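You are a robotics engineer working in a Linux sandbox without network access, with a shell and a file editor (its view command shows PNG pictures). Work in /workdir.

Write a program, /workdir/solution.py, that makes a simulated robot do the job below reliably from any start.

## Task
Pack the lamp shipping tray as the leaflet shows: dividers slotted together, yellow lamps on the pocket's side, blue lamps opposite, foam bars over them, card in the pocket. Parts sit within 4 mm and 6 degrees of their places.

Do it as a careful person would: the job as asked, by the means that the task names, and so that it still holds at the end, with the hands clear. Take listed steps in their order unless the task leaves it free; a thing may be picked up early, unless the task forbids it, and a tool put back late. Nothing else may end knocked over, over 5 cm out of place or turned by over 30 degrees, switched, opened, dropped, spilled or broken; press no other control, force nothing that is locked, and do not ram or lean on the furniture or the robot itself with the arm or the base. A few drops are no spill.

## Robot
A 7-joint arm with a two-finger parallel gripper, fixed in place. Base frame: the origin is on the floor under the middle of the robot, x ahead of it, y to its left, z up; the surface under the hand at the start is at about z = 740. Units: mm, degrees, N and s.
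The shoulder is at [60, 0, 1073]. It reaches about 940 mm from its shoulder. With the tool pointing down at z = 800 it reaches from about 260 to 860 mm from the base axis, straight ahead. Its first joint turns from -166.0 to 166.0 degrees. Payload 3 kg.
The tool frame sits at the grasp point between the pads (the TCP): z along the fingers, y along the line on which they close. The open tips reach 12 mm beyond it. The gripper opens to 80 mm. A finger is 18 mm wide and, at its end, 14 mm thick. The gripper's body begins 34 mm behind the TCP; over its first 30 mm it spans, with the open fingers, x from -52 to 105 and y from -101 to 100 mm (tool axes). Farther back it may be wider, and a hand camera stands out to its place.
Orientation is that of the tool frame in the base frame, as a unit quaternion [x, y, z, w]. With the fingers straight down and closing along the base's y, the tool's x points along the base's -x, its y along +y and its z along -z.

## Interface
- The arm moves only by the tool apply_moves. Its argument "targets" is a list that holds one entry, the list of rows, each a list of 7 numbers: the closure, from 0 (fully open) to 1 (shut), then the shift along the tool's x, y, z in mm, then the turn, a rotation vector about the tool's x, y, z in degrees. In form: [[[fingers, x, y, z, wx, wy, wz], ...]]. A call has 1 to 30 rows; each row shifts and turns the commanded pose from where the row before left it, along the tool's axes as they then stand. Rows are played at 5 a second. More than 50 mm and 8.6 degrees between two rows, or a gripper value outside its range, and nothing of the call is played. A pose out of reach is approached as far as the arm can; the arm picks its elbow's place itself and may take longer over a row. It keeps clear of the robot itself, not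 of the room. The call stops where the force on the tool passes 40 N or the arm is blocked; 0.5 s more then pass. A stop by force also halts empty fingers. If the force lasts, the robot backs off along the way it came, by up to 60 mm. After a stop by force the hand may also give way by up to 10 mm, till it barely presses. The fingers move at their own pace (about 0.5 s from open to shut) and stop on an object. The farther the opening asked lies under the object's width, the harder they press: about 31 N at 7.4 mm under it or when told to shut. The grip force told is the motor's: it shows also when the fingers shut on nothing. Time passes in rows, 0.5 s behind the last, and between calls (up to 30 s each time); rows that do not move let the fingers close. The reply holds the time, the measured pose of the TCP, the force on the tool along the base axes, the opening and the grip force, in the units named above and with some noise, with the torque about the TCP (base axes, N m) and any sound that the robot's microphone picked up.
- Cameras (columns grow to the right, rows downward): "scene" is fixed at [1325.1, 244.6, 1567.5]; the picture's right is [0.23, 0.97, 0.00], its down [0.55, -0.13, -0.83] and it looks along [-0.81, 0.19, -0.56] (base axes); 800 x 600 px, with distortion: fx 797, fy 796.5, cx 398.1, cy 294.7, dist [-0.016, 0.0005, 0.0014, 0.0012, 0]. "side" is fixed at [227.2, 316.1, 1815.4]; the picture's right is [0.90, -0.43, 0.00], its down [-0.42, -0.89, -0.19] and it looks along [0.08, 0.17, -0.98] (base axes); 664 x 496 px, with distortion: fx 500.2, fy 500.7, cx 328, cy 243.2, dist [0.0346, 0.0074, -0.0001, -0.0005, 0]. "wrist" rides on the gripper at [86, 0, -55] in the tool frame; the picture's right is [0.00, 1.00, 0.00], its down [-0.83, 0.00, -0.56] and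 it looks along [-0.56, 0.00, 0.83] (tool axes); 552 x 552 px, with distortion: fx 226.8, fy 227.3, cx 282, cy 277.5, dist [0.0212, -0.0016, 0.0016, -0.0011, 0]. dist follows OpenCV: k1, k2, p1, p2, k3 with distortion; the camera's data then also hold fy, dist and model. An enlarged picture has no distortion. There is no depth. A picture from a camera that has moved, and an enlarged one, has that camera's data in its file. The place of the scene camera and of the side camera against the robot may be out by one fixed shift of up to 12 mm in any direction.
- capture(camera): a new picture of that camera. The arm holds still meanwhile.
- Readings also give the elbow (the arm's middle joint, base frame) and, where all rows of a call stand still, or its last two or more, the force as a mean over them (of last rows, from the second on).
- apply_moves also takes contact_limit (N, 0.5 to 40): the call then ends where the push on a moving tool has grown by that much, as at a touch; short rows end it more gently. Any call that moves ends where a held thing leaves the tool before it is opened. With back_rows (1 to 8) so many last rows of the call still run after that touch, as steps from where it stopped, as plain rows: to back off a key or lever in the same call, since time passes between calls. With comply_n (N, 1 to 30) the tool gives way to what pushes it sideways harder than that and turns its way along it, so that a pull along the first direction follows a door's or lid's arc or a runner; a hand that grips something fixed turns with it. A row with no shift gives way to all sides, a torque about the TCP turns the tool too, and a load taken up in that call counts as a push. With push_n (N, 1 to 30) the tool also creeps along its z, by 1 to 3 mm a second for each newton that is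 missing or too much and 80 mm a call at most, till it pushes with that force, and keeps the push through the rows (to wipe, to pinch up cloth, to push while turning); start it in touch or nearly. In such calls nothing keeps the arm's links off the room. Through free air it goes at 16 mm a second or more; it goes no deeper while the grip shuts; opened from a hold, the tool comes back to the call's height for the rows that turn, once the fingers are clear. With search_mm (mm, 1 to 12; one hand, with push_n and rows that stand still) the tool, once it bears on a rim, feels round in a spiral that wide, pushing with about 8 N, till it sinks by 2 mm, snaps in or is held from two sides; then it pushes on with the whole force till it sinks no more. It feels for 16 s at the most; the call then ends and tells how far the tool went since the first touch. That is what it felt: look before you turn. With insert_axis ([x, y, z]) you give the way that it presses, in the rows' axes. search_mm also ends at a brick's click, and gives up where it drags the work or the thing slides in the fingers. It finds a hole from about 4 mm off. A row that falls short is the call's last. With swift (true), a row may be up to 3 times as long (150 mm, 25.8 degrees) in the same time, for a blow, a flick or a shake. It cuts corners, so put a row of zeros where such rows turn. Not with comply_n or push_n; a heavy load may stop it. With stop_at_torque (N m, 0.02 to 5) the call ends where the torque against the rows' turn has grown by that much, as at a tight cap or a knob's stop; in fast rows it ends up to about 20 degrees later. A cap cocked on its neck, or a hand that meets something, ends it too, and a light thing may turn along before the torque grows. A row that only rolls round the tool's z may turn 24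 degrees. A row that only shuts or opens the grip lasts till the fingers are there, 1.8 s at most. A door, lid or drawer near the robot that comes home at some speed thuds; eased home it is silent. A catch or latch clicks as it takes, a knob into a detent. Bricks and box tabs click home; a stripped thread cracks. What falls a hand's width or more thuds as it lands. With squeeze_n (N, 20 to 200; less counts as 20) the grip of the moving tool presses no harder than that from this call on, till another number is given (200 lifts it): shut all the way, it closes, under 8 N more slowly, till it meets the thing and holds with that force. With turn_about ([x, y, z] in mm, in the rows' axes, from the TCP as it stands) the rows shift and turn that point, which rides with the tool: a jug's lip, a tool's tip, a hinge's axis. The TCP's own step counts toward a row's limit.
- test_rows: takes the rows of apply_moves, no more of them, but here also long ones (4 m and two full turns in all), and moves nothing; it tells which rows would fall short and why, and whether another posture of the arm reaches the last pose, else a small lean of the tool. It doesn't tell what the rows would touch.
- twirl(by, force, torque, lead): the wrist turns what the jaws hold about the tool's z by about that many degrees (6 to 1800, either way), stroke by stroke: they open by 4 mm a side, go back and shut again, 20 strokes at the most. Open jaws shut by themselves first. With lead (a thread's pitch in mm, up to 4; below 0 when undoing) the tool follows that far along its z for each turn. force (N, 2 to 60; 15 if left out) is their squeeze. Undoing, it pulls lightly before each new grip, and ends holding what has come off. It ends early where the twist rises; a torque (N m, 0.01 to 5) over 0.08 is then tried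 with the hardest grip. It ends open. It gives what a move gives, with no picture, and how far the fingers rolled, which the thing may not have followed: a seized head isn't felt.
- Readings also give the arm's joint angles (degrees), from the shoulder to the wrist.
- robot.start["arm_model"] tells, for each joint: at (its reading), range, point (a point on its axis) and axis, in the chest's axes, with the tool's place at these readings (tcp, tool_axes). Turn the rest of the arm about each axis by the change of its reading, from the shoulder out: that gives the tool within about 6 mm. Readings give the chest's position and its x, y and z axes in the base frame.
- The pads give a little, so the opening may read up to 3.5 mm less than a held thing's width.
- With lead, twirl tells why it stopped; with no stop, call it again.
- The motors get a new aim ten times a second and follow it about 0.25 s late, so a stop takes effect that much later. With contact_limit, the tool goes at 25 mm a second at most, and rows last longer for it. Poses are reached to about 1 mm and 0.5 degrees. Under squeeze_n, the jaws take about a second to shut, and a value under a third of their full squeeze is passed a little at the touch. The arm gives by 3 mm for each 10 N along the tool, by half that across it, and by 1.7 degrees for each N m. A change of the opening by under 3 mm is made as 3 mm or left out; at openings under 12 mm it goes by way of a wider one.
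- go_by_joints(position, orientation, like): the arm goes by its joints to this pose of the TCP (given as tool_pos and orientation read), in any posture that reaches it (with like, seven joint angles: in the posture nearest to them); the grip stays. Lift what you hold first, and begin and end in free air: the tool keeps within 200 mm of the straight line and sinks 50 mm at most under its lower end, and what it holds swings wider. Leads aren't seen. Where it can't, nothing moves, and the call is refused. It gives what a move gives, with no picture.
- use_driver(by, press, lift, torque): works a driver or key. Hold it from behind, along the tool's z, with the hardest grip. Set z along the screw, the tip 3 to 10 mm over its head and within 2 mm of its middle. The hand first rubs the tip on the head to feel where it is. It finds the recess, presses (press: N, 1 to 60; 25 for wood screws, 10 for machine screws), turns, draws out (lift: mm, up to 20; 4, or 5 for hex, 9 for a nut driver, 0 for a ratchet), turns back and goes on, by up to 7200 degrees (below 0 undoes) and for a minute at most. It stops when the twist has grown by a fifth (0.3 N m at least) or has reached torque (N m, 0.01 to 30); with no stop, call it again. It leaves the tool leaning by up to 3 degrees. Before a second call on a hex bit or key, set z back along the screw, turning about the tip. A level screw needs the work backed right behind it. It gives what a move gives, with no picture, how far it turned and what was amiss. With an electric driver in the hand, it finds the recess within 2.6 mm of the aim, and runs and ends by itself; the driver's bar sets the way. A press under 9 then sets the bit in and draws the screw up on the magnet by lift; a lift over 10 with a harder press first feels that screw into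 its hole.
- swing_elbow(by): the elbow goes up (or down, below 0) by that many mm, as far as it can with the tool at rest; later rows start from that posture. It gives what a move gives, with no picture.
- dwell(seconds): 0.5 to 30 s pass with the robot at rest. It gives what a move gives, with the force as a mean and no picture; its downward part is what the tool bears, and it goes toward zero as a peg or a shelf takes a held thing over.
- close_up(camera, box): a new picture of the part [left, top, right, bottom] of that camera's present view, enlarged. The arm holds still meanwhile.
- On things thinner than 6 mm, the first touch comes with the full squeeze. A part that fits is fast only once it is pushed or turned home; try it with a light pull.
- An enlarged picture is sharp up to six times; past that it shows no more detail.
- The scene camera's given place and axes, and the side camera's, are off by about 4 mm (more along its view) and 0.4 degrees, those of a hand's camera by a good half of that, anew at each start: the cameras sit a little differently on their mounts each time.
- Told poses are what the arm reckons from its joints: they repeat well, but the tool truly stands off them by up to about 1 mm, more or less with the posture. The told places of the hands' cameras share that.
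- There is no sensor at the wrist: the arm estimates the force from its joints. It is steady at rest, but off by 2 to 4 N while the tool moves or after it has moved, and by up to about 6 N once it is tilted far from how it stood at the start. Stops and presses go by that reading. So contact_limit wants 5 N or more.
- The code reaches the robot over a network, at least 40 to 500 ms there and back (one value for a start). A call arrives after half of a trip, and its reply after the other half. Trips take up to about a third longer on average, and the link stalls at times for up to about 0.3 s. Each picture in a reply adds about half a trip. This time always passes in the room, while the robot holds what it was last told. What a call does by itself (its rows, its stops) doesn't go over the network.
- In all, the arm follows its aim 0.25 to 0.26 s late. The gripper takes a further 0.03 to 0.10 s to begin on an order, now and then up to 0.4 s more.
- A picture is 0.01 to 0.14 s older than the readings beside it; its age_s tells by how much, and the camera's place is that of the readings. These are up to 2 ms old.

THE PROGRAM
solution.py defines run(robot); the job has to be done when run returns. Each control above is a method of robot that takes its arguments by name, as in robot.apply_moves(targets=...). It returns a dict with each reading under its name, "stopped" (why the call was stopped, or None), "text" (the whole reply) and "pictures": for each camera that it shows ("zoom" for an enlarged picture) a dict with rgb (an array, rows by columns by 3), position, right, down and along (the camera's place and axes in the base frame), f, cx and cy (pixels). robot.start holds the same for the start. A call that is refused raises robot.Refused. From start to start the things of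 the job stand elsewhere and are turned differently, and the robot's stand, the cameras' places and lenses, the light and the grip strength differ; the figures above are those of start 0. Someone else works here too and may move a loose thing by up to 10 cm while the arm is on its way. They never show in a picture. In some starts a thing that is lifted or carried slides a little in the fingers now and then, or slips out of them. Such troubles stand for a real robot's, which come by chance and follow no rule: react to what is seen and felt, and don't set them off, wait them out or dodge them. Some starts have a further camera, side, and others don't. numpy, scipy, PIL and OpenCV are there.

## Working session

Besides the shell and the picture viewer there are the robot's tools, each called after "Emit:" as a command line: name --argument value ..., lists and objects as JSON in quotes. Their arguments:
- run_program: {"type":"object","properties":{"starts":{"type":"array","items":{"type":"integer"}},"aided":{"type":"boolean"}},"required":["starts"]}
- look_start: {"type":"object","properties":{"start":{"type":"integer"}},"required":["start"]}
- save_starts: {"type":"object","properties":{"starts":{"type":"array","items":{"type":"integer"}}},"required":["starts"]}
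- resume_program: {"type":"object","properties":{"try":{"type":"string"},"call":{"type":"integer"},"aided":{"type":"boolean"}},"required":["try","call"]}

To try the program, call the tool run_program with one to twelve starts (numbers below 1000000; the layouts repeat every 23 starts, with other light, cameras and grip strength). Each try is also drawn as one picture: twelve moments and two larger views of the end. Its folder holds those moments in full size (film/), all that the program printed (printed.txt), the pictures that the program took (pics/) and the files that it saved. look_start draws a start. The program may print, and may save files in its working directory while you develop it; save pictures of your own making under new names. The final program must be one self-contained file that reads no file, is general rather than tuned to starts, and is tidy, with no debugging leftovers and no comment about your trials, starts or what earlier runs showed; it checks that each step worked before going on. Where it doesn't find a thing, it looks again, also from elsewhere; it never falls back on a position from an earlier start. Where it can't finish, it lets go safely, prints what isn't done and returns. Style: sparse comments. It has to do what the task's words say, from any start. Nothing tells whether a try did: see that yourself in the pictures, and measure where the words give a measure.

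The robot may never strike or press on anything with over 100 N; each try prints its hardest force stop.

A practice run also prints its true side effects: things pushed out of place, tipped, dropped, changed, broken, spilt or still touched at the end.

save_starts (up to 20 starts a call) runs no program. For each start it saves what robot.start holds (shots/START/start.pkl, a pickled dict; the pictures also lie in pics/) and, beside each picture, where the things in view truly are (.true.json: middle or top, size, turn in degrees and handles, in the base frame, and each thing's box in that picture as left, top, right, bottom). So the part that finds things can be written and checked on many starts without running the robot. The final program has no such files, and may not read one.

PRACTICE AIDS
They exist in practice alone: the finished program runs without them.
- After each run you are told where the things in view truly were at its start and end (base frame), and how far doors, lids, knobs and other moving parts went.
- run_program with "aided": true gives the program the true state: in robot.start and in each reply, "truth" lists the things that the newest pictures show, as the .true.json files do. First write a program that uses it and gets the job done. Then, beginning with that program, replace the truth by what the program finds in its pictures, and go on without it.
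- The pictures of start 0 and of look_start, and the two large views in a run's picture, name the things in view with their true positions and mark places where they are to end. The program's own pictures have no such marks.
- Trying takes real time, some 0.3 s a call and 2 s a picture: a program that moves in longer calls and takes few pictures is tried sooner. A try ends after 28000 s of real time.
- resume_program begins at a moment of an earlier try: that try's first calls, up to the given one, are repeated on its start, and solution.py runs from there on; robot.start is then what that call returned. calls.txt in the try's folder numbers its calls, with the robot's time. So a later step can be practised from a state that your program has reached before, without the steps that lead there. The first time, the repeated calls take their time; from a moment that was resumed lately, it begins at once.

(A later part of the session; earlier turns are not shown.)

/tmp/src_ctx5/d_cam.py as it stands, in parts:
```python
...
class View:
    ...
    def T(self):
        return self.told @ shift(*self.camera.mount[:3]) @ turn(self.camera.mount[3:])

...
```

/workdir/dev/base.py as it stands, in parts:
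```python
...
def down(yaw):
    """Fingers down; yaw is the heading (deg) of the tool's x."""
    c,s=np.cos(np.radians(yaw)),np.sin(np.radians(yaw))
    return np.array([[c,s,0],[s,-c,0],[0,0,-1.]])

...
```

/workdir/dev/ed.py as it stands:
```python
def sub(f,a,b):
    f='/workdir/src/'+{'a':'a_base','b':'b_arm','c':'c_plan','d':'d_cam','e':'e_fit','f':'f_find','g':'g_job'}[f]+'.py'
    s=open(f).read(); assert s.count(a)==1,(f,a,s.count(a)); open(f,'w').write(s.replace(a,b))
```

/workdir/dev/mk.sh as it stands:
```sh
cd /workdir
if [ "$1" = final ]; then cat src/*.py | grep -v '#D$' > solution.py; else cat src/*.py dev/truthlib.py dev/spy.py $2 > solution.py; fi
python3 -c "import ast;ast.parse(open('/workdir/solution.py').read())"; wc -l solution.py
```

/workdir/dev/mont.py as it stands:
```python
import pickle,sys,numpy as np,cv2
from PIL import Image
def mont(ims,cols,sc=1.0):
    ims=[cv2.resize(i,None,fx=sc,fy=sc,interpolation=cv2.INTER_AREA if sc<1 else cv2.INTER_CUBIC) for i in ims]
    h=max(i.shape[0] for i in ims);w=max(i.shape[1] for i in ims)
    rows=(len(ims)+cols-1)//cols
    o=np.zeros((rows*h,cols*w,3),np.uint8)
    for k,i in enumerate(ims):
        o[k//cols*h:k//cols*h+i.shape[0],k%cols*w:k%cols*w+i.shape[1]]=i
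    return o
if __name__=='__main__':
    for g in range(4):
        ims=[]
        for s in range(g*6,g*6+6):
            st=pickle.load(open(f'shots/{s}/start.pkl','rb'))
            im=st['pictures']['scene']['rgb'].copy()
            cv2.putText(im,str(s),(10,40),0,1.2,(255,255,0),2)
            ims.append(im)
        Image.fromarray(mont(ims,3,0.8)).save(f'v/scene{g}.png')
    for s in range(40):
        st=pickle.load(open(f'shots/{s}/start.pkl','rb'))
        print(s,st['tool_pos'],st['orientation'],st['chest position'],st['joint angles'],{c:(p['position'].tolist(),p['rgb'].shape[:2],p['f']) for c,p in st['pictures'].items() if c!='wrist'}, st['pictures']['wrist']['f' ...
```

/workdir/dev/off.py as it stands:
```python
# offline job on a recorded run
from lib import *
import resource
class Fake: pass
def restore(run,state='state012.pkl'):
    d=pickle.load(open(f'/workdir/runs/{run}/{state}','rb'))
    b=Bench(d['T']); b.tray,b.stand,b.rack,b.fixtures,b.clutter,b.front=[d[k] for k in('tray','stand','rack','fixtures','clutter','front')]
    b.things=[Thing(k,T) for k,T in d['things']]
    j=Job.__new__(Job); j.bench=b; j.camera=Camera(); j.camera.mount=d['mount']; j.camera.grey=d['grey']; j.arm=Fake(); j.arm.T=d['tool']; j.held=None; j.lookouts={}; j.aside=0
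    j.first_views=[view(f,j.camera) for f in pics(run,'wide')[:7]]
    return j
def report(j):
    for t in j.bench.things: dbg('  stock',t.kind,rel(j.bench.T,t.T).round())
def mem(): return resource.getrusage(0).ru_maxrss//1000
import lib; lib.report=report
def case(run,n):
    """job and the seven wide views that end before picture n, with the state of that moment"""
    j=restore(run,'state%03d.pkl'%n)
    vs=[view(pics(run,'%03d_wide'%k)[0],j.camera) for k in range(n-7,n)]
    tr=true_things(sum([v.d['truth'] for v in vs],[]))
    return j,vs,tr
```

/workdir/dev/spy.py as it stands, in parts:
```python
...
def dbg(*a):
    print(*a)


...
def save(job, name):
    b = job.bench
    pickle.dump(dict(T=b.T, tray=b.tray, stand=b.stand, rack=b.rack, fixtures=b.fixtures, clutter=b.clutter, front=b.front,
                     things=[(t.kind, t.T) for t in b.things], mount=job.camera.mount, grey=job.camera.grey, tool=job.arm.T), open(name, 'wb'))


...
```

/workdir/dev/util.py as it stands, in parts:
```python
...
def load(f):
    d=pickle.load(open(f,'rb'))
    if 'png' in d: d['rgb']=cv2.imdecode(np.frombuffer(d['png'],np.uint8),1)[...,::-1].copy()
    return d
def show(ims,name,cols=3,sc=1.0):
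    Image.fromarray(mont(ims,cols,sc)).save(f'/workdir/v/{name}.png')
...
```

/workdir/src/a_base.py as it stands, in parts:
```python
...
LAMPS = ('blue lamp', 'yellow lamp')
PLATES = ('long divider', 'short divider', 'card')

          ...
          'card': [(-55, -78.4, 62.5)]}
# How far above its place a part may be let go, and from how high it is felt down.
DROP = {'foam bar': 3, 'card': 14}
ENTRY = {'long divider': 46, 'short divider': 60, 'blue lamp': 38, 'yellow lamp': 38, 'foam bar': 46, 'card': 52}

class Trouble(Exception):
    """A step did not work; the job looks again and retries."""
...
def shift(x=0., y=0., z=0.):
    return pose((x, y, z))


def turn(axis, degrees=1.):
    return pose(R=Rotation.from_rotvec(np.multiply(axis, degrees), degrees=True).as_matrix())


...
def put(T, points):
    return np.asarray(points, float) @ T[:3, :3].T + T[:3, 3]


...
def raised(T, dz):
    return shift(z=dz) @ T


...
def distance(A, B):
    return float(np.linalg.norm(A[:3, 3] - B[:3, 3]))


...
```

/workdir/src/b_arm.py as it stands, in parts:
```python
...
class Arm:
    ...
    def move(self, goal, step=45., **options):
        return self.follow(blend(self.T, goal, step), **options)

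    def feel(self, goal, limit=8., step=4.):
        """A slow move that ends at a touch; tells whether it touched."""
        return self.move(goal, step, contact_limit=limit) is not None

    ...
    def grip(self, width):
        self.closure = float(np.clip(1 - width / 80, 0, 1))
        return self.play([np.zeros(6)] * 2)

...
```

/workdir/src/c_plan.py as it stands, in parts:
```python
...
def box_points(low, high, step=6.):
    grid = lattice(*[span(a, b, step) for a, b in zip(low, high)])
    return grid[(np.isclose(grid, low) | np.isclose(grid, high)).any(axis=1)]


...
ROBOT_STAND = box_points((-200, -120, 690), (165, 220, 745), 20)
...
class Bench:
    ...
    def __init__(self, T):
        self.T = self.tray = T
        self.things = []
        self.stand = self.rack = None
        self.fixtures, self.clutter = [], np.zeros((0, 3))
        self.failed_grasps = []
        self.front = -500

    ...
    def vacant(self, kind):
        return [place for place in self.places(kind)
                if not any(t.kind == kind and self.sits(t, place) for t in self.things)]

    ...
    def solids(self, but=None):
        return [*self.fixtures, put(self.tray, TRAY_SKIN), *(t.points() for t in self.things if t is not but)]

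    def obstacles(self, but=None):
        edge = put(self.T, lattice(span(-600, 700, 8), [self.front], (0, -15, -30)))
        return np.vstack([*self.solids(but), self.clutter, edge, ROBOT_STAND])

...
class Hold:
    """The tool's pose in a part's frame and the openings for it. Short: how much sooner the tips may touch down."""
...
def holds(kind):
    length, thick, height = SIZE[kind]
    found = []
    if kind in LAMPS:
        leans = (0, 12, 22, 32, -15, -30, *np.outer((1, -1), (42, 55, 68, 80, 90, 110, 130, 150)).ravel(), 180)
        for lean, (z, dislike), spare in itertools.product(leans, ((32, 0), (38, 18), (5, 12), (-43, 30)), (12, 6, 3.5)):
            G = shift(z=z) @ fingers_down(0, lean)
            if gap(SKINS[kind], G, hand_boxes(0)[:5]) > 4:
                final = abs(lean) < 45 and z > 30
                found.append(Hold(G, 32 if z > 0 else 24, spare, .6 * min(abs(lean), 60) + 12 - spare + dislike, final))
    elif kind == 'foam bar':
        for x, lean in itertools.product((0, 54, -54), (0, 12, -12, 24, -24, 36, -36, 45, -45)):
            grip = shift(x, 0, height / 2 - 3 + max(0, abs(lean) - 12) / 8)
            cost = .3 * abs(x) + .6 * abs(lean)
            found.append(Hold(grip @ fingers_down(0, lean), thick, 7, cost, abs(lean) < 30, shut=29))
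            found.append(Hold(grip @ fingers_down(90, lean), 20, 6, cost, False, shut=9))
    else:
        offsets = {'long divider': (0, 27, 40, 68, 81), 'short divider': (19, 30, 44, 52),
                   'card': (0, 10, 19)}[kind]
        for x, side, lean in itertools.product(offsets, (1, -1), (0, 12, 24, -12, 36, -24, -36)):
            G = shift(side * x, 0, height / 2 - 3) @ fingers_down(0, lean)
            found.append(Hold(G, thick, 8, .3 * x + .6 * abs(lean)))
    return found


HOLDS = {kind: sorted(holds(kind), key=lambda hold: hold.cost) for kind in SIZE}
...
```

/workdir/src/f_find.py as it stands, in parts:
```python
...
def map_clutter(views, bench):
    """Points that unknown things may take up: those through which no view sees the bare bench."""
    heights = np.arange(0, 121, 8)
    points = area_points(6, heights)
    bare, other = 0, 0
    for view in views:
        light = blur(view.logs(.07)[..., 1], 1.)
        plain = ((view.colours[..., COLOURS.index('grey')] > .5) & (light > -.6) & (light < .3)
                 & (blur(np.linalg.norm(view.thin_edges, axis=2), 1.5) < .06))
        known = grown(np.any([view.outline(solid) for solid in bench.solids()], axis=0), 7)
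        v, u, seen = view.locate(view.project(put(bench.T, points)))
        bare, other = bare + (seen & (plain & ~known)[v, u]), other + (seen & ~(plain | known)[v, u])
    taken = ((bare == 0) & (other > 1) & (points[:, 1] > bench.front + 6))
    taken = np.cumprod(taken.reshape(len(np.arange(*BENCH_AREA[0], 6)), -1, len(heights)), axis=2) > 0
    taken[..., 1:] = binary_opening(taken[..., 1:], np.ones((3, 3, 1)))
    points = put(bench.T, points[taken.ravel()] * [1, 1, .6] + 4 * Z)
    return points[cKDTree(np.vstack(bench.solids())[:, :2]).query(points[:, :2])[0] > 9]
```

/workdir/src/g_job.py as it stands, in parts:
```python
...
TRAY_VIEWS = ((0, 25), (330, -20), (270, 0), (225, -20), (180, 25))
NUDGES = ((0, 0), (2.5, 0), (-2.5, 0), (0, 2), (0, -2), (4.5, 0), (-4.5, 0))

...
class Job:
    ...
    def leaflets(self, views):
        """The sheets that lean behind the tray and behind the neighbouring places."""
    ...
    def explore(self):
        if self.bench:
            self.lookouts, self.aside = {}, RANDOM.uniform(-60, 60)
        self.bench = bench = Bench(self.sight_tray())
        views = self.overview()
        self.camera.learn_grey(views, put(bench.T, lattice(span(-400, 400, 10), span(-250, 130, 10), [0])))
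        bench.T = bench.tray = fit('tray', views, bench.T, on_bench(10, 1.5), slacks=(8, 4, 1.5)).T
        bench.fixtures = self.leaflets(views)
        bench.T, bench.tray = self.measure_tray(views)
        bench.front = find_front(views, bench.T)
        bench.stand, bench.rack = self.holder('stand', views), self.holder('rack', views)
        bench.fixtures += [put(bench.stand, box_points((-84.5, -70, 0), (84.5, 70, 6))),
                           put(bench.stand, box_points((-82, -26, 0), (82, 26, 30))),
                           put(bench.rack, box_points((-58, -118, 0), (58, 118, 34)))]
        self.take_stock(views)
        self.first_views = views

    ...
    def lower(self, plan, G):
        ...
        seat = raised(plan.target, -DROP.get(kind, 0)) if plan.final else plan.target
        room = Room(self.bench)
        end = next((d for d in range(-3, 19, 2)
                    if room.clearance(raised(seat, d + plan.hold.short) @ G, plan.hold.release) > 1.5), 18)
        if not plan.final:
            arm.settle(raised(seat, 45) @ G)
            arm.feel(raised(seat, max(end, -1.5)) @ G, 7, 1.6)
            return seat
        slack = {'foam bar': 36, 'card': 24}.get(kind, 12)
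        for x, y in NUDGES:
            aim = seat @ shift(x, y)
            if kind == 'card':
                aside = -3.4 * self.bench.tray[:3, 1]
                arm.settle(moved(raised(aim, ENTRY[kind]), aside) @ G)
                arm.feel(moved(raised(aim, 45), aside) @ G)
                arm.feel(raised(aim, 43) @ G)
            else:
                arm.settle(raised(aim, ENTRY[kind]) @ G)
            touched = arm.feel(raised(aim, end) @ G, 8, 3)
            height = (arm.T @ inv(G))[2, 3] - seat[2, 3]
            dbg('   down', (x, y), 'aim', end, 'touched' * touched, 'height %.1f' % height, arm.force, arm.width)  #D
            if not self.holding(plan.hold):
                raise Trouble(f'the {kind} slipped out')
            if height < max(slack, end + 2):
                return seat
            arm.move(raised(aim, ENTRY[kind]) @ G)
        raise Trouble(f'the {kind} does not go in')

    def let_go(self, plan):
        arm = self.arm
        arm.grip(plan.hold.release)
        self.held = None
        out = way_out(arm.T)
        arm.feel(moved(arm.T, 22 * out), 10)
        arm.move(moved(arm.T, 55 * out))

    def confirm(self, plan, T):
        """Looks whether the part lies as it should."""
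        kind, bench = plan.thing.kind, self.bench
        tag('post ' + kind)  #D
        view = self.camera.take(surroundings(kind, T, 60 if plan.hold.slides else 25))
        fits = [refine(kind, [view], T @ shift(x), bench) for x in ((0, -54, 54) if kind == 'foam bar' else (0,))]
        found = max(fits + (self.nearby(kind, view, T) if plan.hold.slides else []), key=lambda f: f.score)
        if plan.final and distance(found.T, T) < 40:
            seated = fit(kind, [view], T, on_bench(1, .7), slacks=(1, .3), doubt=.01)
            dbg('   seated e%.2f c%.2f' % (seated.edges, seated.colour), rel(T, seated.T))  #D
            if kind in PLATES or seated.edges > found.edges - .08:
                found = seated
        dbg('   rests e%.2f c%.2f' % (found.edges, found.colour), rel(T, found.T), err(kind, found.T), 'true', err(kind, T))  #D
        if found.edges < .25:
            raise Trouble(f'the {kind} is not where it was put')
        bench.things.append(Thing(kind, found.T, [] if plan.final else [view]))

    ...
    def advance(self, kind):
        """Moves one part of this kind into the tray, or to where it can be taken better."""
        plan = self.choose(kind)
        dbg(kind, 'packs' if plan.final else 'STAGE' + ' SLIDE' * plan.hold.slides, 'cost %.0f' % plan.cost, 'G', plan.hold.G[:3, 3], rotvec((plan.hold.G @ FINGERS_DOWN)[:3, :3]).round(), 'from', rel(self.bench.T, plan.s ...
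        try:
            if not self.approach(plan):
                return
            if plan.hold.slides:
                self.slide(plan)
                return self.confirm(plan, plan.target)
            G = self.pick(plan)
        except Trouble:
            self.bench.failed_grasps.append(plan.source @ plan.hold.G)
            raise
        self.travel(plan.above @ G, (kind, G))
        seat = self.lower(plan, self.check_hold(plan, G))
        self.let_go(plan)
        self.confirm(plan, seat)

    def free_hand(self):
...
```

View /workdir/runs/024_start65/film.png

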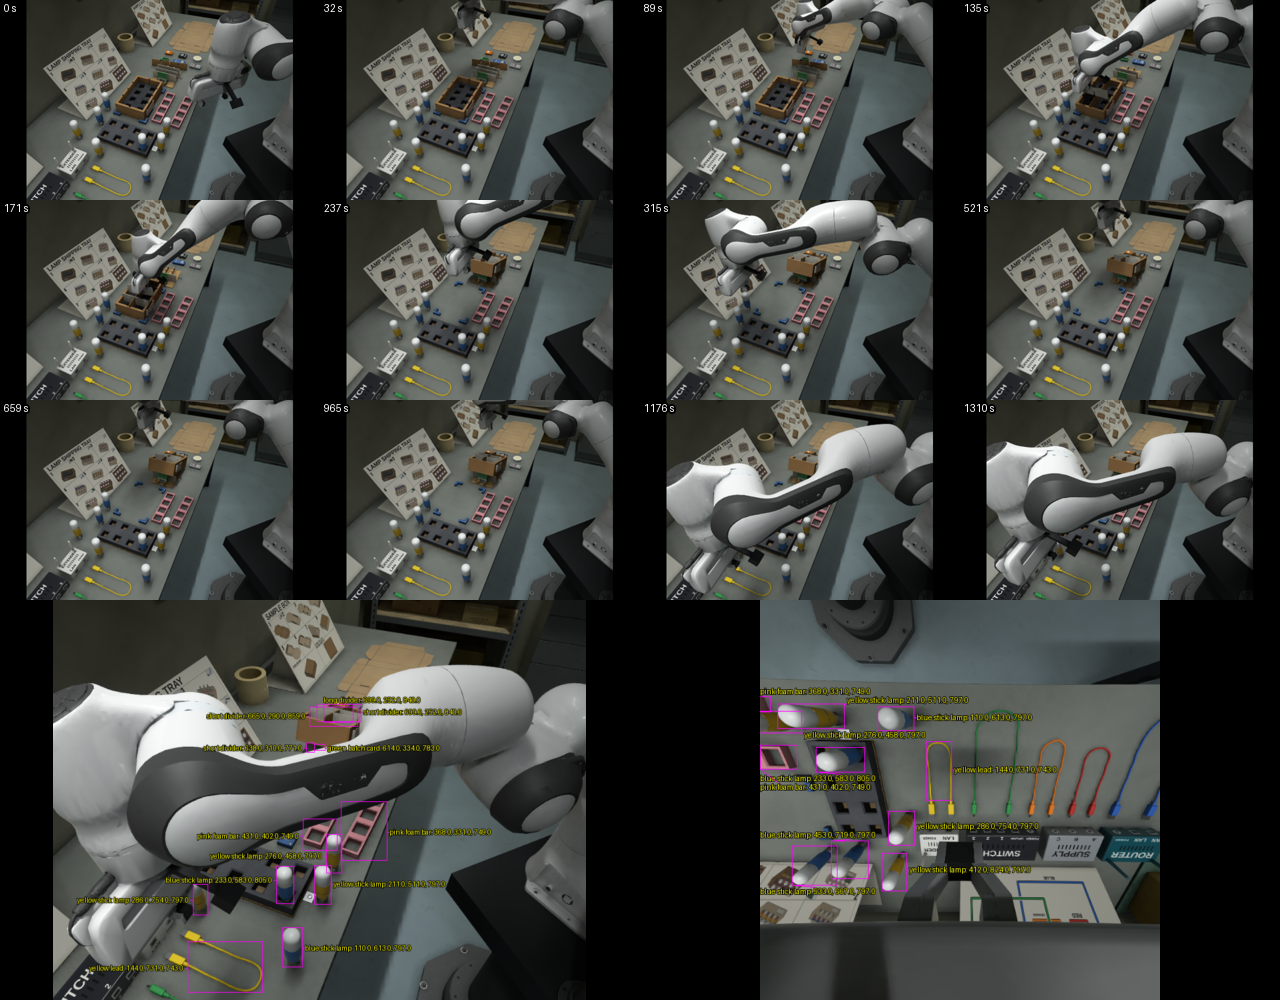

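```bash
cd /workdir && python3 - <<'E'
import glob,re
n={};
for f in sorted(glob.glob('runs/0[12]*/printed.txt')):
    kind=None;stage=False
    for l in open(f):
        m=re.match(r'(long divider|short divider|blue lamp|yellow lamp|foam bar|card) (packs|STAGE)',l)
        if m: kind=m.group(1); stage=m.group(2)=='STAGE'; g=re.search(r'G (\[.*?\]) (\[.*?\])',l)
        if 'in hand' in l and 'err' in l:
            m=re.search(r'err\[(.*?)\] tilt (\d+)/(\d+)',l)
            if not m: continue
            e=[float(x) for x in m.group(1).split()]; dt=abs(int(m.group(2))-int(m.group(3)))
            n[kind]=n.get(kind,0)+1
            if max(map(abs,e))>2.6 or dt>1: print(f[5:-12],kind,'STAGE'*stage,g and g.group(0),l.strip()[:150])
print(n)
E
```

```text
010_start6 short divider  G [30.  0. 22.] [-0.  0.  0.] in hand e0.31 -> 0.59 [-3.1 -0.   2.8 -0.   0.4] was err[ 0.9 -4.8  0.3] tilt 0/0 now err[ 0.9 -1.7  3.2] tilt 0/0
011_start2 short divider  G [-30.   0.  22.] [-0.  0.  0.] in hand err[-0.2 -0.7  2.6] tilt 0/2
011_start2 foam bar STAGE G [0. 0. 6.] [-0. -0. 90.] in hand err[0.4 0.  6.8] tilt 0/1
014_start1 short divider  G [44.  0. 22.] [-0. 12.  0.] in hand err[-0.6  2.1  4.1] tilt 0/4
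015_start18 blue lamp  G [ 0.  0. 38.] [-0.  0.  0.] in hand e0.66 -> 0.72 [-0.6 -0.  -1.2  0.   0.8] was err[109.9  -0.7  83.9] tilt 0/1 now err[109.9  -0.1  82.8] tilt 1/1
015_start19 long divider  G [-40.   0.  22.] [-0.  0.  0.] in hand err[ 0.5 -0.   2.6] tilt 0/3
015_start19 short divider  G [30.  0. 22.] [-0.  0.  0.] in hand err[0.3 0.7 3.7] tilt 0/4
015_start20 blue lamp  G [ 0.  0. 38.] [-0.  0.  0.] in hand e0.68 -> 0.81 [-1.3  0.  -1.2  0.   1.3] was err[52.5  1.4 84.3] tilt 0/0 now err[53.5  2.3 83.1] tilt 1/0
018_start10 long divider  G [-40.   0.  22.] [-0.  0.  0.] in hand err[0.4 0.1 4.5] tilt 0/2
019_start38 card  G [ 0.   0.  34.5] [-0.  0.  0.] in hand err[ 0.  -0.5  4.3] tilt 0/1
020_start38 card  G [-19.    0.   34.5] [ -0. -36.   0.] in hand err[-4.1 -0.4  4.7] tilt 0/1
022_start47 long divider STAGE G [108.5   7.5   0. ] [  -0. -127. -127.] in hand err[ 0.1 -0.4 11.4] tilt 90/90
023_start59 foam bar  G [0. 0. 6.] [-0.  0.  0.] in hand err[54.5  0.2  0. ] tilt 0/1
023_start61 short divider  G [-44.   0.  22.] [ -0. -12.   0.] in hand err[ 0.3 -1.4  3.3] tilt 0/3
024_start65 short divider  G [30.  0. 22.] [-0.  0.  0.] in hand err[0.7 2.1 6.9] tilt 0/8
{'long divider': 44, 'short divider': 100, 'blue lamp': 118, 'yellow lamp': 104, 'foam bar': 67, 'card': 29}
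```

```bash
cd /workdir/dev && ls ../runs/010_start6/*hand* | head; cat > r5.py <<'E'
from util import *
import glob
fs=sorted(glob.glob('/workdir/runs/010_start6/*hand*'))
fs=[f for f in fs if 'lamp' not in f]
show([load(f)['rgb'] for f in fs[:6]],'a',3,.9)
E
python3 r5.py; grep -B6 -A6 "err\[54.5" ../runs/023_start59/printed.txt | cut -c1-200
```

```text
../runs/010_start6/p014_hand_long_divider.pkl
../runs/010_start6/p018_hand_short_divider.pkl
../runs/010_start6/p022_hand_short_divider.pkl
       foam bar [  3. -27.   8. 179.  15.] e0.43 c0.12
   look e0.43 c0.44 shift [-0.4  0.2  0. ] err[54.   0.1  0. ] tilt 0/0
       foam bar [83. -5. 12. 92. 13.] e0.40 c0.04
       foam bar [-20.  11.  20.   2.   7.] e0.31 c0.36
       foam bar [81. 36.  4. 91. 12.] e0.33 c0.00
   gripped 46.2 23.8 off [ 0.4 -0.3  0.3]  [ 46.  30.  -4. 113.   3.  37. -95.]
   in hand err[54.5  0.2  0. ] tilt 0/1
   down (0, 0) aim -1  height 0.5 [0.3 0.2 2.5] 46.8
   rests e0.67 c0.60 [-53.9   0.7   0.    0.2   0. ] err[ 0.9 -0.   0. ] tilt 0/0 true err[54.7 -0.7  0. ] tilt 0/0
foam bar packs cost 47 G [0. 0. 6.] [-0.  0.  0.] from [-54.  34.  93.   0.   0.] to [-0. 33. 96.  0.  0.] [call 361 p68 t687 real 511 cpu 169 394MB]
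   look e0.66 c0.73 shift [-0.2  0.1  0. ] err[0.6 0.1 0. ] tilt 0/0
       foam bar [ 7.  2.  8. 17.  6.] e0.24 c0.18
       foam bar [-110.   50.    5.   -0.    1.] e0.28 c0.26
```

View /workdir/v/a.png

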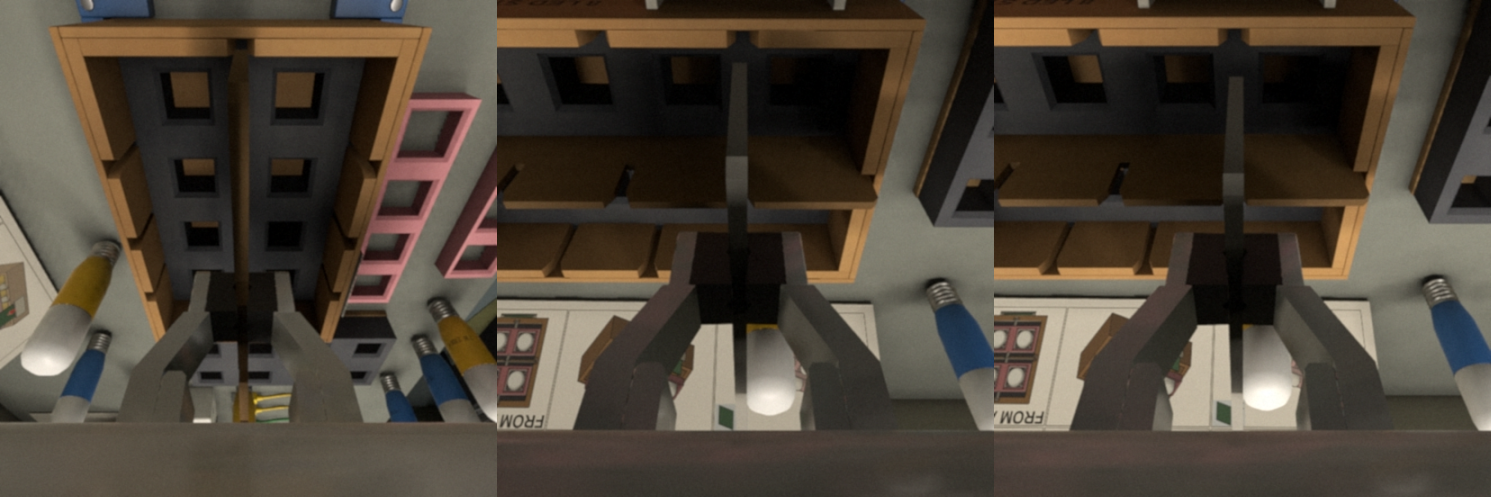

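```bash
cd /workdir/dev && cat > e2.py <<'E'
from ed import sub
sub('a', "PLATES = ('long divider', 'short divider', 'card')", "DIVIDERS = ('long divider', 'short divider')\nPLATES = (*DIVIDERS, 'card')")
sub('a', """# How far above its place a part may be let go, and from how high it is felt down.
DROP = {'foam bar': 3, 'card': 14}
ENTRY = {'long divider': 46, 'short divider': 60, 'blue lamp': 38, 'yellow lamp': 38, 'foam bar': 46, 'card': 52}""",
"""# Heights over a part's place: from where it is felt down, below which it has entered, where it is let go.
ENTRY = {'long divider': 60, 'short divider': 60, 'blue lamp': 38, 'yellow lamp': 38, 'foam bar': 46, 'card': 52}
ENTERED = {'long divider': 31, 'short divider': 31, 'blue lamp': 12, 'yellow lamp': 12, 'foam bar': 36, 'card': 24}
DROP = {'foam bar': 3, 'card': 14}""")
sub('c', "found.append(Hold(G, thick, 8, .3 * x + .6 * abs(lean)))", "found.append(Hold(G, thick, 8, (.8 if kind == 'short divider' else .3) * x + .6 * abs(lean)))")
sub('g', """        slack = {'foam bar': 36, 'card': 24}.get(kind, 12)
        for x, y in NUDGES:
            aim = seat @ shift(x, y)
""", """        for x, y in NUDGES:
            aim = seat @ shift(np.copysign(1, G[0, 3]) * x, y)
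""")
sub('g', "NUDGES = ((0, 0), (2.5, 0), (-2.5, 0), (0, 2), (0, -2), (4.5, 0), (-4.5, 0))", "NUDGES = ((0, 0), (-2.5, 0), (2.5, 0), (0, 2), (0, -2), (-4.5, 0), (4.5, 0))")
sub('g', "if height < max(slack, end + 2):", "if height < max(ENTERED[kind], end + 2):")
sub('g', """    def confirm(self, plan, T):""", """    def press_home(self, grasp):
        \"\"\"Presses on a divider that was let go too high, as when it had sagged in the fingers.\"\"\"
        arm = self.arm
        arm.grip(0)
        arm.feel(raised(grasp, 12), 12, 2)
        height = arm.T[2, 3] - grasp[2, 3]
        dbg('   pressed, left', height - 15, arm.force)  #D
        arm.move(raised(grasp, 77))
        if height > 21:
            raise Trouble('the divider is not down')

    def confirm(self, plan, T):""")
sub('g', """        self.let_go(plan)
        self.confirm(plan, seat)
""", """        high = distance(self.arm.T, seat @ G) > 5
        self.let_go(plan)
        if high and plan.final and kind in DIVIDERS:
            self.press_home(seat @ G)
        self.confirm(plan, seat)
""")
# leaflets bear nothing
sub('c', "self.fixtures, self.clutter = [], np.zeros((0, 3))", "self.sheets, self.fixtures, self.clutter = [], [], np.zeros((0, 3))")
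sub('c', "return np.vstack([*self.solids(but), self.clutter, edge, ROBOT_STAND])", "return np.vstack([*self.solids(but), *self.sheets, self.clutter, edge, ROBOT_STAND])")
sub('g', "bench.fixtures = self.leaflets(views)", "bench.sheets = self.leaflets(views)")
sub('g', "bench.fixtures += [put(bench.stand, box_points((-84.5, -70, 0), (84.5, 70, 6))),\n                           put(bench.stand, box_points((-82, -26, 0), (82, 26, 30))),\n                           put(",
 "bench.fixtures = [put(bench.stand, box_points((-84.5, -70, 0), (84.5, 70, 6))),\n                          put(bench.stand, box_points((-82, -26, 0), (82, 26, 30))),\n                          put(")
sub('f', "    bare, other = 0, 0\n", "    bare, other, solids = 0, 0, bench.solids() + bench.sheets\n")
sub('f', "for solid in bench.solids()], axis=0)", "for solid in solids], axis=0)")
sub('f', "cKDTree(np.vstack(bench.solids())[:, :2])", "cKDTree(np.vstack(solids)[:, :2])")
E
python3 e2.py; sed -i 's/fixtures=b.fixtures,/fixtures=b.fixtures, sheets=b.sheets,/' spy.py; sed -i "s/    b.things=\[Thing/    b.sheets=d.get('sheets',[]); b.things=[Thing/" off.py
cat > sag.py <<'E'


# DEV: sagged holds on purpose
ONLY = ('long divider', 'short divider')
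_pick, _undone = Job.pick, Job.undone
SAG = dict(rng=None, last=None)
for _k in ONLY:
    HOLDS[_k] = [h for h in HOLDS[_k] if abs(h.G[0, 3]) > 1]


def pick(self, plan):
    if SAG['rng'] is None:
        SAG['rng'] = np.random.default_rng(int(self.robot.start['pictures']['scene']['rgb'].sum()))
    key = (plan.thing.kind, len(self.bench.vacant(plan.thing.kind)))
    if not plan.final or key == SAG['last']:
        return _pick(self, plan)
    SAG['last'] = key
    hold, th = plan.hold, SAG['rng'].uniform(4, 11) * (.8 if 'long' in key[0] else 1)
    plan.hold = copy.copy(hold)
    p = hold.G[:3, 3]
    plan.hold.G = shift(*p) @ shift(z=.33 * th) @ turn(Y, th * np.sign(p[0])) @ shift(*-p) @ hold.G
    print('DROP sag', key, '%.1f' % th, 'at', p[0])
    _pick(self, plan)
    plan.hold, plan.G = hold, hold.G
    return hold.G


Job.pick = pick
Job.undone = lambda self: [k for k in _undone(self) if k in ONLY]
E
cd ..; sh dev/mk.sh dev dev/sag.py
```

```text
2016 solution.py
```

Emit:
run_program --starts '[23,25,27,38]' --aided true

```text
start 23: the program ran to its end; ended at 478 s after 300 calls; force stops 0; side effects: none; picture: runs/025_start23/film.png
truly, at the start (base frame, mm): long divider middle [669.0, 552.0, 765.0], turned 88.0 degrees; short divider middle [532.0, 570.0, 771.0], turned 90.0 degrees; short divider middle [565.0, 570.0, 771.0], turned 90.0 degrees; short divider middle [598.0, 570.0, 771.0], turned 90.0 degrees; green batch card middle [499.0, 570.0, 783.0], turned 90.0 degrees; yellow stick lamp middle [148.0, 733.0, 797.0], turned -103.0 degrees; yellow stick lamp middle [-9.0, 763.0, 797.0], turned -6.0 degrees; yellow stick lamp middle [129.0, 386.0, 797.0], turned 116.0 degrees; yellow stick lamp middle [81.0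, 758.0, 797.0], turned 162.0 degrees; pink foam bar middle [291.0, 392.0, 749.0], turned 175.0 degrees; blue stick lamp middle [-35.0, 566.0, 797.0], turned 39.0 degrees; blue stick lamp middle [-19.0, 675.0, 797.0], turned 0.0 degrees; blue stick lamp middle [52.0, 601.0, 805.0], turned 0.0 degrees; blue stick lamp middle [-34.0, 439.0, 797.0], turned -53.0 degrees; pink foam bar middle [341.0, 483.0, 749.0], turned -1.0 degrees; remote middle [727.0, 435.0, 748.0], turned -3.0 degrees
truly, at the end (base frame, mm): long divider middle [320.0, 621.0, 799.0], turned 180.0 degrees; short divider middle [374.0, 622.0, 799.0], turned 90.0 degrees; short divider middle [319.0, 622.0, 799.0], turned 90.0 degrees; short divider middle [265.0, 622.0, 799.0], turned 90.0 degrees; green batch card middle [499.0, 570.0, 783.0], turned 90.0 degrees; yellow stick lamp middle [148.0, 733.0, 797.0], turned -103.0 degrees; yellow stick lamp middle [-9.0, 763.0, 797.0], turned -6.0 degrees; yellow stick lamp middle [129.0, 386.0, 797.0], turned 116.0 degrees; yellow stick lamp middle [81.0, 758.0, 797.0], turned 162.0 degrees; pink foam bar middle [291.0, 392.0, 749.0], turned 175.0 degrees; blue stick lamp middle [-35.0, 566.0, 797.0], turned 39.0 degrees; blue stick lamp middle [-19.0, 675.0, 797.0], turned 0.0 degrees; blue stick lamp middle [52.0, 601.0, 805.0], turned 0.0 degrees; blue stick lamp middle [-34.0, 439.0, 797.0], turned -53.0 degrees; pink foam bar middle [341.0, 483.0, 749.0], turned -1.0 degrees; lamp shipping tray middle [320.0, 617.0, 775.0], turned 0.0 degrees

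start 25: the program ran to its end; ended at 508 s after 257 calls; force stops 0; side effects: none; picture: runs/025_start25/film.png
truly, at the start (base frame, mm): long divider middle [632.0, 236.0, 765.0], turned 42.0 degrees; short divider middle [496.0, 310.0, 771.0], turned 45.0 degrees; short divider middle [520.0, 286.0, 771.0], turned 45.0 degrees; short divider middle [543.0, 263.0, 771.0], turned 45.0 degrees; green batch card middle [473.0, 333.0, 783.0], turned 45.0 degrees; yellow stick lamp middle [138.0, 537.0, 805.0], turned -45.0 degrees; yellow stick lamp middle [-10.0, 585.0, 797.0], turned 142.0 degrees; yellow stick lamp middle [226.0, 624.0, 805.0], turned -45.0 degrees; yellow stick lamp middle [24.0, 523.0, 797.0], turned -13.0 degrees; pink foam bar middle [163.0, 409.0, 749.0], turned -46.0 degrees; blue stick lamp middle [175.0, 488.0, 797.0], turned 83.0 degrees; blue stick lamp middle [283.0, 817.0, 797.0], turned -99.0 degrees; blue stick lamp middle [365.0, 702.0, 797.0], turned -51.0 degrees; blue stick lamp middle [96.0, 716.0, 797.0], turned 176.0 degrees; pink foam bar middle [312.0, 370.0, 749.0], turned -42.0 degrees; lamp shipping tray middle [379.0, 492.0, 775.0], turned -45.0 degrees
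truly, at the end (base frame, mm): long divider middle [382.0, 495.0, 799.0], turned 135.0 degrees; short divider middle [420.0, 457.0, 799.0], turned 45.0 degrees; short divider middle [381.0, 495.0, 799.0], turned 45.0 degrees; short divider middle [343.0, 533.0, 799.0], turned 45.0 degrees; green batch card middle [473.0, 333.0, 783.0], turned 45.0 degrees; yellow stick lamp middle [138.0, 537.0, 805.0], turned -45.0 degrees; yellow stick lamp middle [-10.0, 585.0, 797.0], turned 142.0 degrees; yellow stick lamp middle [226.0, 624.0, 805.0], turned -45.0 degrees; yellow stick lamp middle [24.0, 523.0, 797.0], turned -13.0 degrees; pink foam bar middle [163.0, 409.0, 749.0], turned -46.0 degrees; blue stick lamp middle [175.0, 488.0, 797.0], turned 83.0 degrees; blue stick lamp middle [283.0, 817.0, 797.0], turned -99.0 degrees; blue stick lamp middle [365.0, 702.0, 797.0], turned -51.0 degrees; blue stick lamp middle [96.0, 716.0, 797.0], turned 176.0 degrees; pink foam bar middle [312.0, 370.0, 749.0], turned -42.0 degrees; lamp shipping tray middle [379.0, 492.0, 775.0], turned -45.0 degrees

start 27: the program ran to its end; ended at 250 s after 145 calls; force stops 0; side effects: none; picture: runs/025_start27/film.png
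truly, at the start (base frame, mm): long divider middle [811.0, 218.0, 765.0], turned 46.0 degrees; short divider middle [673.0, 274.0, 771.0], turned 45.0 degrees; short divider middle [697.0, 251.0, 771.0], turned 45.0 degrees; short divider middle [720.0, 228.0, 771.0], turned 45.0 degrees; green batch card middle [650.0, 298.0, 783.0], turned 45.0 degrees; yellow stick lamp middle [540.0, 740.0, 797.0], turned -166.0 degrees; yellow stick lamp middle [230.0, 635.0, 797.0], turned 69.0 degrees; yellow stick lamp middle [333.0, 441.0, 797.0], turned -175.0 degrees; yellow stick lamp middle [439.0, 748.0, 797.0], turned -106.0 degrees; pink foam bar middle [417.0, 291.0, 749.0], turned -41.0 degrees; blue stick lamp middle [220.0, 466.0, 797.0], turned -19.0 degrees; blue stick lamp middle [267.0, 422.0, 797.0], turned -153.0 degrees; blue stick lamp middle [419.0, 815.0, 797.0], turned 112.0 degrees; blue stick lamp middle [170.0, 539.0, 797.0], turned 116.0 degrees; pink foam bar middle [484.0, 339.0, 749.0], turned -49.0 degrees
truly, at the end (base frame, mm): long divider middle [559.0, 460.0, 799.0], turned 136.0 degrees; short divider middle [598.0, 423.0, 799.0], turned 45.0 degrees; short divider middle [558.0, 460.0, 799.0], turned 45.0 degrees; short divider middle [520.0, 497.0, 799.0], turned 45.0 degrees; green batch card middle [650.0, 298.0, 783.0], turned 45.0 degrees; yellow stick lamp middle [540.0, 740.0, 797.0], turned -166.0 degrees; yellow stick lamp middle [230.0, 635.0, 797.0], turned 69.0 degrees; yellow stick lamp middle [333.0, 441.0, 797.0], turned -175.0 degrees; yellow stick lamp middle [439.0, 748.0, 797.0], turned -106.0 degrees; pink foam bar middle [417.0, 291.0, 749.0], turned -41.0 degrees; blue stick lamp middle [220.0, 466.0,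 797.0], turned -19.0 degrees; blue stick lamp middle [267.0, 422.0, 797.0], turned -153.0 degrees; blue stick lamp middle [419.0, 815.0, 797.0], turned 112.0 degrees; blue stick lamp middle [170.0, 539.0, 797.0], turned 116.0 degrees; pink foam bar middle [484.0, 339.0, 749.0], turned -49.0 degrees; lamp shipping tray middle [556.0, 457.0, 775.0], turned -45.0 degrees

start 38: the program ran to its end; ended at 478 s after 284 calls; force stops 0; side effects: none; picture: runs/025_start38/film.png
truly, at the start (base frame, mm): long divider middle [690.0, 159.0, 765.0], turned 40.0 degrees; short divider middle [567.0, 239.0, 771.0], turned 45.0 degrees; short divider middle [590.0, 216.0, 771.0], turned 45.0 degrees; short divider middle [614.0, 192.0, 771.0], turned 45.0 degrees; green batch card middle [544.0, 262.0, 783.0], turned 45.0 degrees; yellow stick lamp middle [388.0, 667.0, 797.0], turned 67.0 degrees; yellow stick lamp middle [97.0, 475.0, 797.0], turned -6.0 degrees; yellow stick lamp middle [112.0, 577.0, 797.0], turned 55.0 degrees; yellow stick lamp middle [139.0, 642.0, 797.0], turned -154.0 degrees; pink foam bar middle [216.0, 329.0, 749.0], turned 127.0 degrees; blue stick lamp middle [213.0, 667.0, 797.0], turned -170.0 degrees; blue stick lamp middle [206.0, 556.0, 805.0], turned -45.0 degrees; blue stick lamp middle [400.0, 788.0, 797.0], turned -82.0 degrees; blue stick lamp middle [293.0, 644.0, 805.0], turned -45.0 degrees; pink foam bar middle [333.0, 325.0, 749.0], turned -45.0 degrees; lamp shipping tray middle [450.0, 422.0, 775.0], turned -45.0 degrees
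truly, at the end (base frame, mm): long divider middle [451.0, 425.0, 799.0], turned 135.0 degrees; short divider middle [413.0, 462.0, 799.0], turned 45.0 degrees; short divider middle [451.0, 424.0, 799.0], turned 45.0 degrees; short divider middle [489.0, 386.0, 799.0], turned 45.0 degrees; green batch card middle [544.0, 262.0, 783.0], turned 45.0 degrees; yellow stick lamp middle [388.0, 667.0, 797.0], turned 67.0 degrees; yellow stick lamp middle [97.0, 475.0, 797.0], turned -6.0 degrees; yellow stick lamp middle [112.0, 577.0, 797.0], turned 55.0 degrees; yellow stick lamp middle [139.0, 642.0, 797.0], turned -154.0 degrees; pink foam bar middle [216.0, 329.0, 749.0], turned 127.0 degrees; blue stick lamp middle [213.0, 667.0, 797.0], turned -170.0 degrees; blue stick lamp middle [206.0, 556.0, 805.0], turned -45.0 degrees; blue stick lamp middle [400.0, 788.0, 797.0], turned -82.0 degrees; blue stick lamp middle [293.0, 644.0, 805.0], turned -45.0 degrees; pink foam bar middle [333.0, 325.0, 749.0], turned -45.0 degrees; lamp shipping tray middle [449.0, 422.0, 775.0], turned -45.0 degrees
```

```bash
cd /workdir && for d in runs/025_*; do echo == $d; grep -E "DROP|down|pressed|Looking|stop@|sound|missing \{'" $d/printed.txt | sed 's/aim -3 //; s/ \[.*//' | awk '{printf "%s;", $0} /DROP/{ } END{print ""}' | sed 's/DROP/\nDROP/g; s/   */ /g; s/touched height//g; s/down //g' | cut -c1-420; done
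```

```text
== runs/025_start23

DROP sag ('long divider', 1) 8.4 at 40.0; (0, 0)  28.5; pressed, left 26.899999999999977;Looking again: the divider is not down; (0, 0)  1.1;
DROP sag ('short divider', 3) 9.3 at 19.0; (0, 0)  35.4; (-2.5, 0)  34.8; (2.5, 0)  35.9; (0, 2)  35.1; (0, -2)  35.3; (-4.5, 0)  34.4; (4.5, 0)  36.7;Looking again: the short divider does not go in; (0, 0)  0.3;
DROP sag ('short divider', 2) 5.2 at 19.0; (0, 0)  1.0;
DROP sag ('short divider', 1) 8.6 at 44.0; (0, 0)  34.7; (-2.5, 0)  34.2; (2.5, 0)  35.2; (0, 2)  34.6; (0, -2)  34.9; (-4.5, 0)  2.4;
== runs/025_start25

DROP sag ('long divider', 1) 8.1 at -27.0; (0, 0)  25.0; pressed, left 23.5;Looking again: the divider is not down; (0, 0)  0.3;
DROP sag ('short divider', 3) 6.9 at 19.0; (0, 0)  30.9; pressed, left 30.0;Looking again: the divider is not down; (0, 0)  1.4;
DROP sag ('short divider', 2) 5.7 at 19.0; (0, 0)  32.5; (-2.5, 0)  14.3; pressed, left 0.20000000000004547;
DROP sag ('short divider', 1) 5.7 at -44.0; (0, 0)  35.5; (-2.5, 0)  16.0; pressed, left 0.10000000000002274;
== runs/025_start27

DROP sag ('long divider', 1) 3.9 at -27.0; (0, 0)  1.4;
DROP sag ('short divider', 3) 6.6 at 19.0; (0, 0)  31.6; (-2.5, 0)  14.9; pressed, left 0.20000000000004547;
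DROP sag ('short divider', 2) 6.2 at 19.0; (0, 0)  32.0; (-2.5, 0)  20.9; pressed, left 0.20000000000004547;
DROP sag ('short divider', 1) 4.3 at 44.0; (0, 0)  3.1;
== runs/025_start38

DROP sag ('long divider', 1) 7.4 at -27.0; (0, 0)  28.4; pressed, left 22.399999999999977;Looking again: the divider is not down; (0, 0)  0.8;
DROP sag ('short divider', 3) 10.3 at 19.0; (0, 0)  33.4; (-2.5, 0)  32.9; (2.5, 0)  33.6; (0, 2)  33.0; (0, -2)  58.9; (-4.5, 0)  32.3; (4.5, 0)  34.0;Looking again: the short divider does not go in; (0, 0)  0.3;
DROP sag ('short divider', 2) 5.8 at 19.0; (0, 0)  32.6; (-2.5, 0)  12.6; pressed, left -1.5;
DROP sag ('short divider', 1) 4.6 at 44.0; (0, 0)  35.2; (-2.5, 0)  9.5; pressed, left -1.2000000000000455;
```

```bash
cd /workdir && for r in 022_start47 023_start49; do grep -B7 -A3 "down (2.5, 0).*3[01]\.[0-9]$" runs/$r/printed.txt | cut -c1-200; grep calibrated runs/$r/printed.txt; done; grep -B8 -A3 "in the way" runs/024_start63/printed.txt | grep -v '^      ' | cut -c1-200;  grep -B14 "err\[54.5" runs/023_start59/printed.txt | grep -v '^      '| cut -c1-200; grep "stock foam" runs/023_start59/printed.txt
```

```text
   rests e0.49 c0.21 [-2.3  0.7  0.   0.2  0. ] err[-0.6 -0.   0. ] tilt 0/0 true err[1.8 0.5 0. ] tilt 0/0
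yellow lamp packs cost 38 G [ 0.  0. 38.] [-0.  0.  0.] from [-336.   56.   57.   30.    0.] to [-81. -33.  63.  30.   0.] [call 263 p50 t489 real 462 cpu 163 432MB]
   look e0.72 c0.38 shift [-0.1  0.1  0. ] err[-0.9  0.2  0. ] tilt 0/0
   look e0.77 c0.42 shift [ 0.  -0.3  0. ] err[-0.7  0.   0. ] tilt 0/0
   gripped 31.2 33.5 off [-0.  -0.4  0.9]  [ 60.  50.  18.  81. -18.  51. -81.]
   in hand e0.48 -> 0.54 [-1.9  0.  -1.1  0.   1.5] was err[-1.7  0.3 -0.1] tilt 0/1 now err[-3.3 -0.7 -1.2] tilt 1/1
   down (0, 0) aim -3 touched height 19.4 [0.5 1.4 2. ] 31.2
   down (2.5, 0) aim -3 touched height 20.3 [-0.8  1.6  2.6] 31.2
   down (-2.5, 0) aim -3 touched height -1.2 [ 0.1 -0.2  1.2] 31.2
   seated e0.55 c0.42 [-0.6 -0.2  0.  -0.1  0. ]
   rests e0.55 c0.42 [-0.6 -0.2  0.  -0.1  0. ] err[-1.  -0.2  0. ] tilt 0/1 true err[-0.6  0.2  0. ] tilt 0/1
calibrated 5 [-0.8  0.2  0.   0.   0. ] [-0.5 -1.7  0.7 -0.1 -0.1  0.1] 0.19659498129990724
   rests e0.68 c0.47 [-0.6 -0.3  0.   0.2  0. ] err[-1.   0.3  0. ] tilt 0/0 true err[-0.4  0.1  0. ] tilt 0/0
yellow lamp packs cost 64 G [ 0.  0. 38.] [-0. 30.  0.] from [-175.  155.   57.  -90.    0.] to [ 27. -33.  63. -30.   0.] [call 283 p51 t508 real 410 cpu 147 392MB]
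   look e0.67 c0.49 shift [ 1.3  0.3 -0. ] err[-0.2  1.4  0. ] tilt 0/0
   look e0.76 c0.51 shift [-0.1  0.4  0. ] err[0.3 1.4 0. ] tilt 0/0
   gripped 30.8 41.3 off [-0.  -0.9 -0.5]  [ 27.  65. -14.  62.   2.  26.  22.]
   in hand e0.39 -> 0.52 [-2.2  0.   0.7 -0.   0.1] was err[-1.2  1.3 -1. ] tilt 0/1 now err[-3.1  2.4 -0.3] tilt 0/1
   down (0, 0) aim -3 touched height 20.2 [1.  1.2 0. ] 30.8
   down (2.5, 0) aim -3 touched height 21.0 [1.2 2.4 1.9] 30.8
   down (-2.5, 0) aim -3  height -0.0 [-0.6  1.9  2.2] 30.8
   seated e0.51 c0.16 [-0.3 -0.7  0.  -0.   0. ]
   rests e0.51 c0.16 [-0.3 -0.7  0.  -0.   0. ] err[-1.   0.7  0. ] tilt 0/0 true err[-0.4  1.1  0. ] tilt 0/0
calibrated 5 [-0.5  0.1  0.   0.1  0. ] [ 3.3 -0.1  0.1 -0.1  0.   0. ] 0.30530761092821834
   look e0.61 c0.72 shift [0.3 0.  0. ] err[0.2 0.6 0. ] tilt 0/0
   look e0.56 c0.63 shift [0.1 0.  0. ] err[0.2 0.5 0. ] tilt 0/0
Looking again: something is in the way at the foam bar
[call 346 p64 t717 real 475 cpu 143 365MB]
   look e0.62 c0.66 shift [ 8.8 -0.1  0. ] err[54.3 -0.1  0. ] tilt 0/0
foam bar packs cost 51 G [0. 0. 6.] [-0.  0.  0.] from [55. 32. 93. -0.  0.] to [-0. 33. 96.  0.  0.] [call 340 p65 t655 real 492 cpu 167 394MB]
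   look e0.38 c0.49 shift [0.1 0.  0. ] err[54.4 -0.1  0. ] tilt 0/0
   look e0.43 c0.44 shift [-0.4  0.2  0. ] err[54.   0.1  0. ] tilt 0/0
   gripped 46.2 23.8 off [ 0.4 -0.3  0.3]  [ 46.  30.  -4. 113.   3.  37. -95.]
   in hand err[54.5  0.2  0. ] tilt 0/1
  stock foam bar [ -28. -137.    9.    5.    0.] err[ 1.  -0.4  0. ] tilt 0/0
  stock foam bar [  76. -231.    9.  168.    0.] err[ 1.1 -0.2  0. ] tilt 0/0
```

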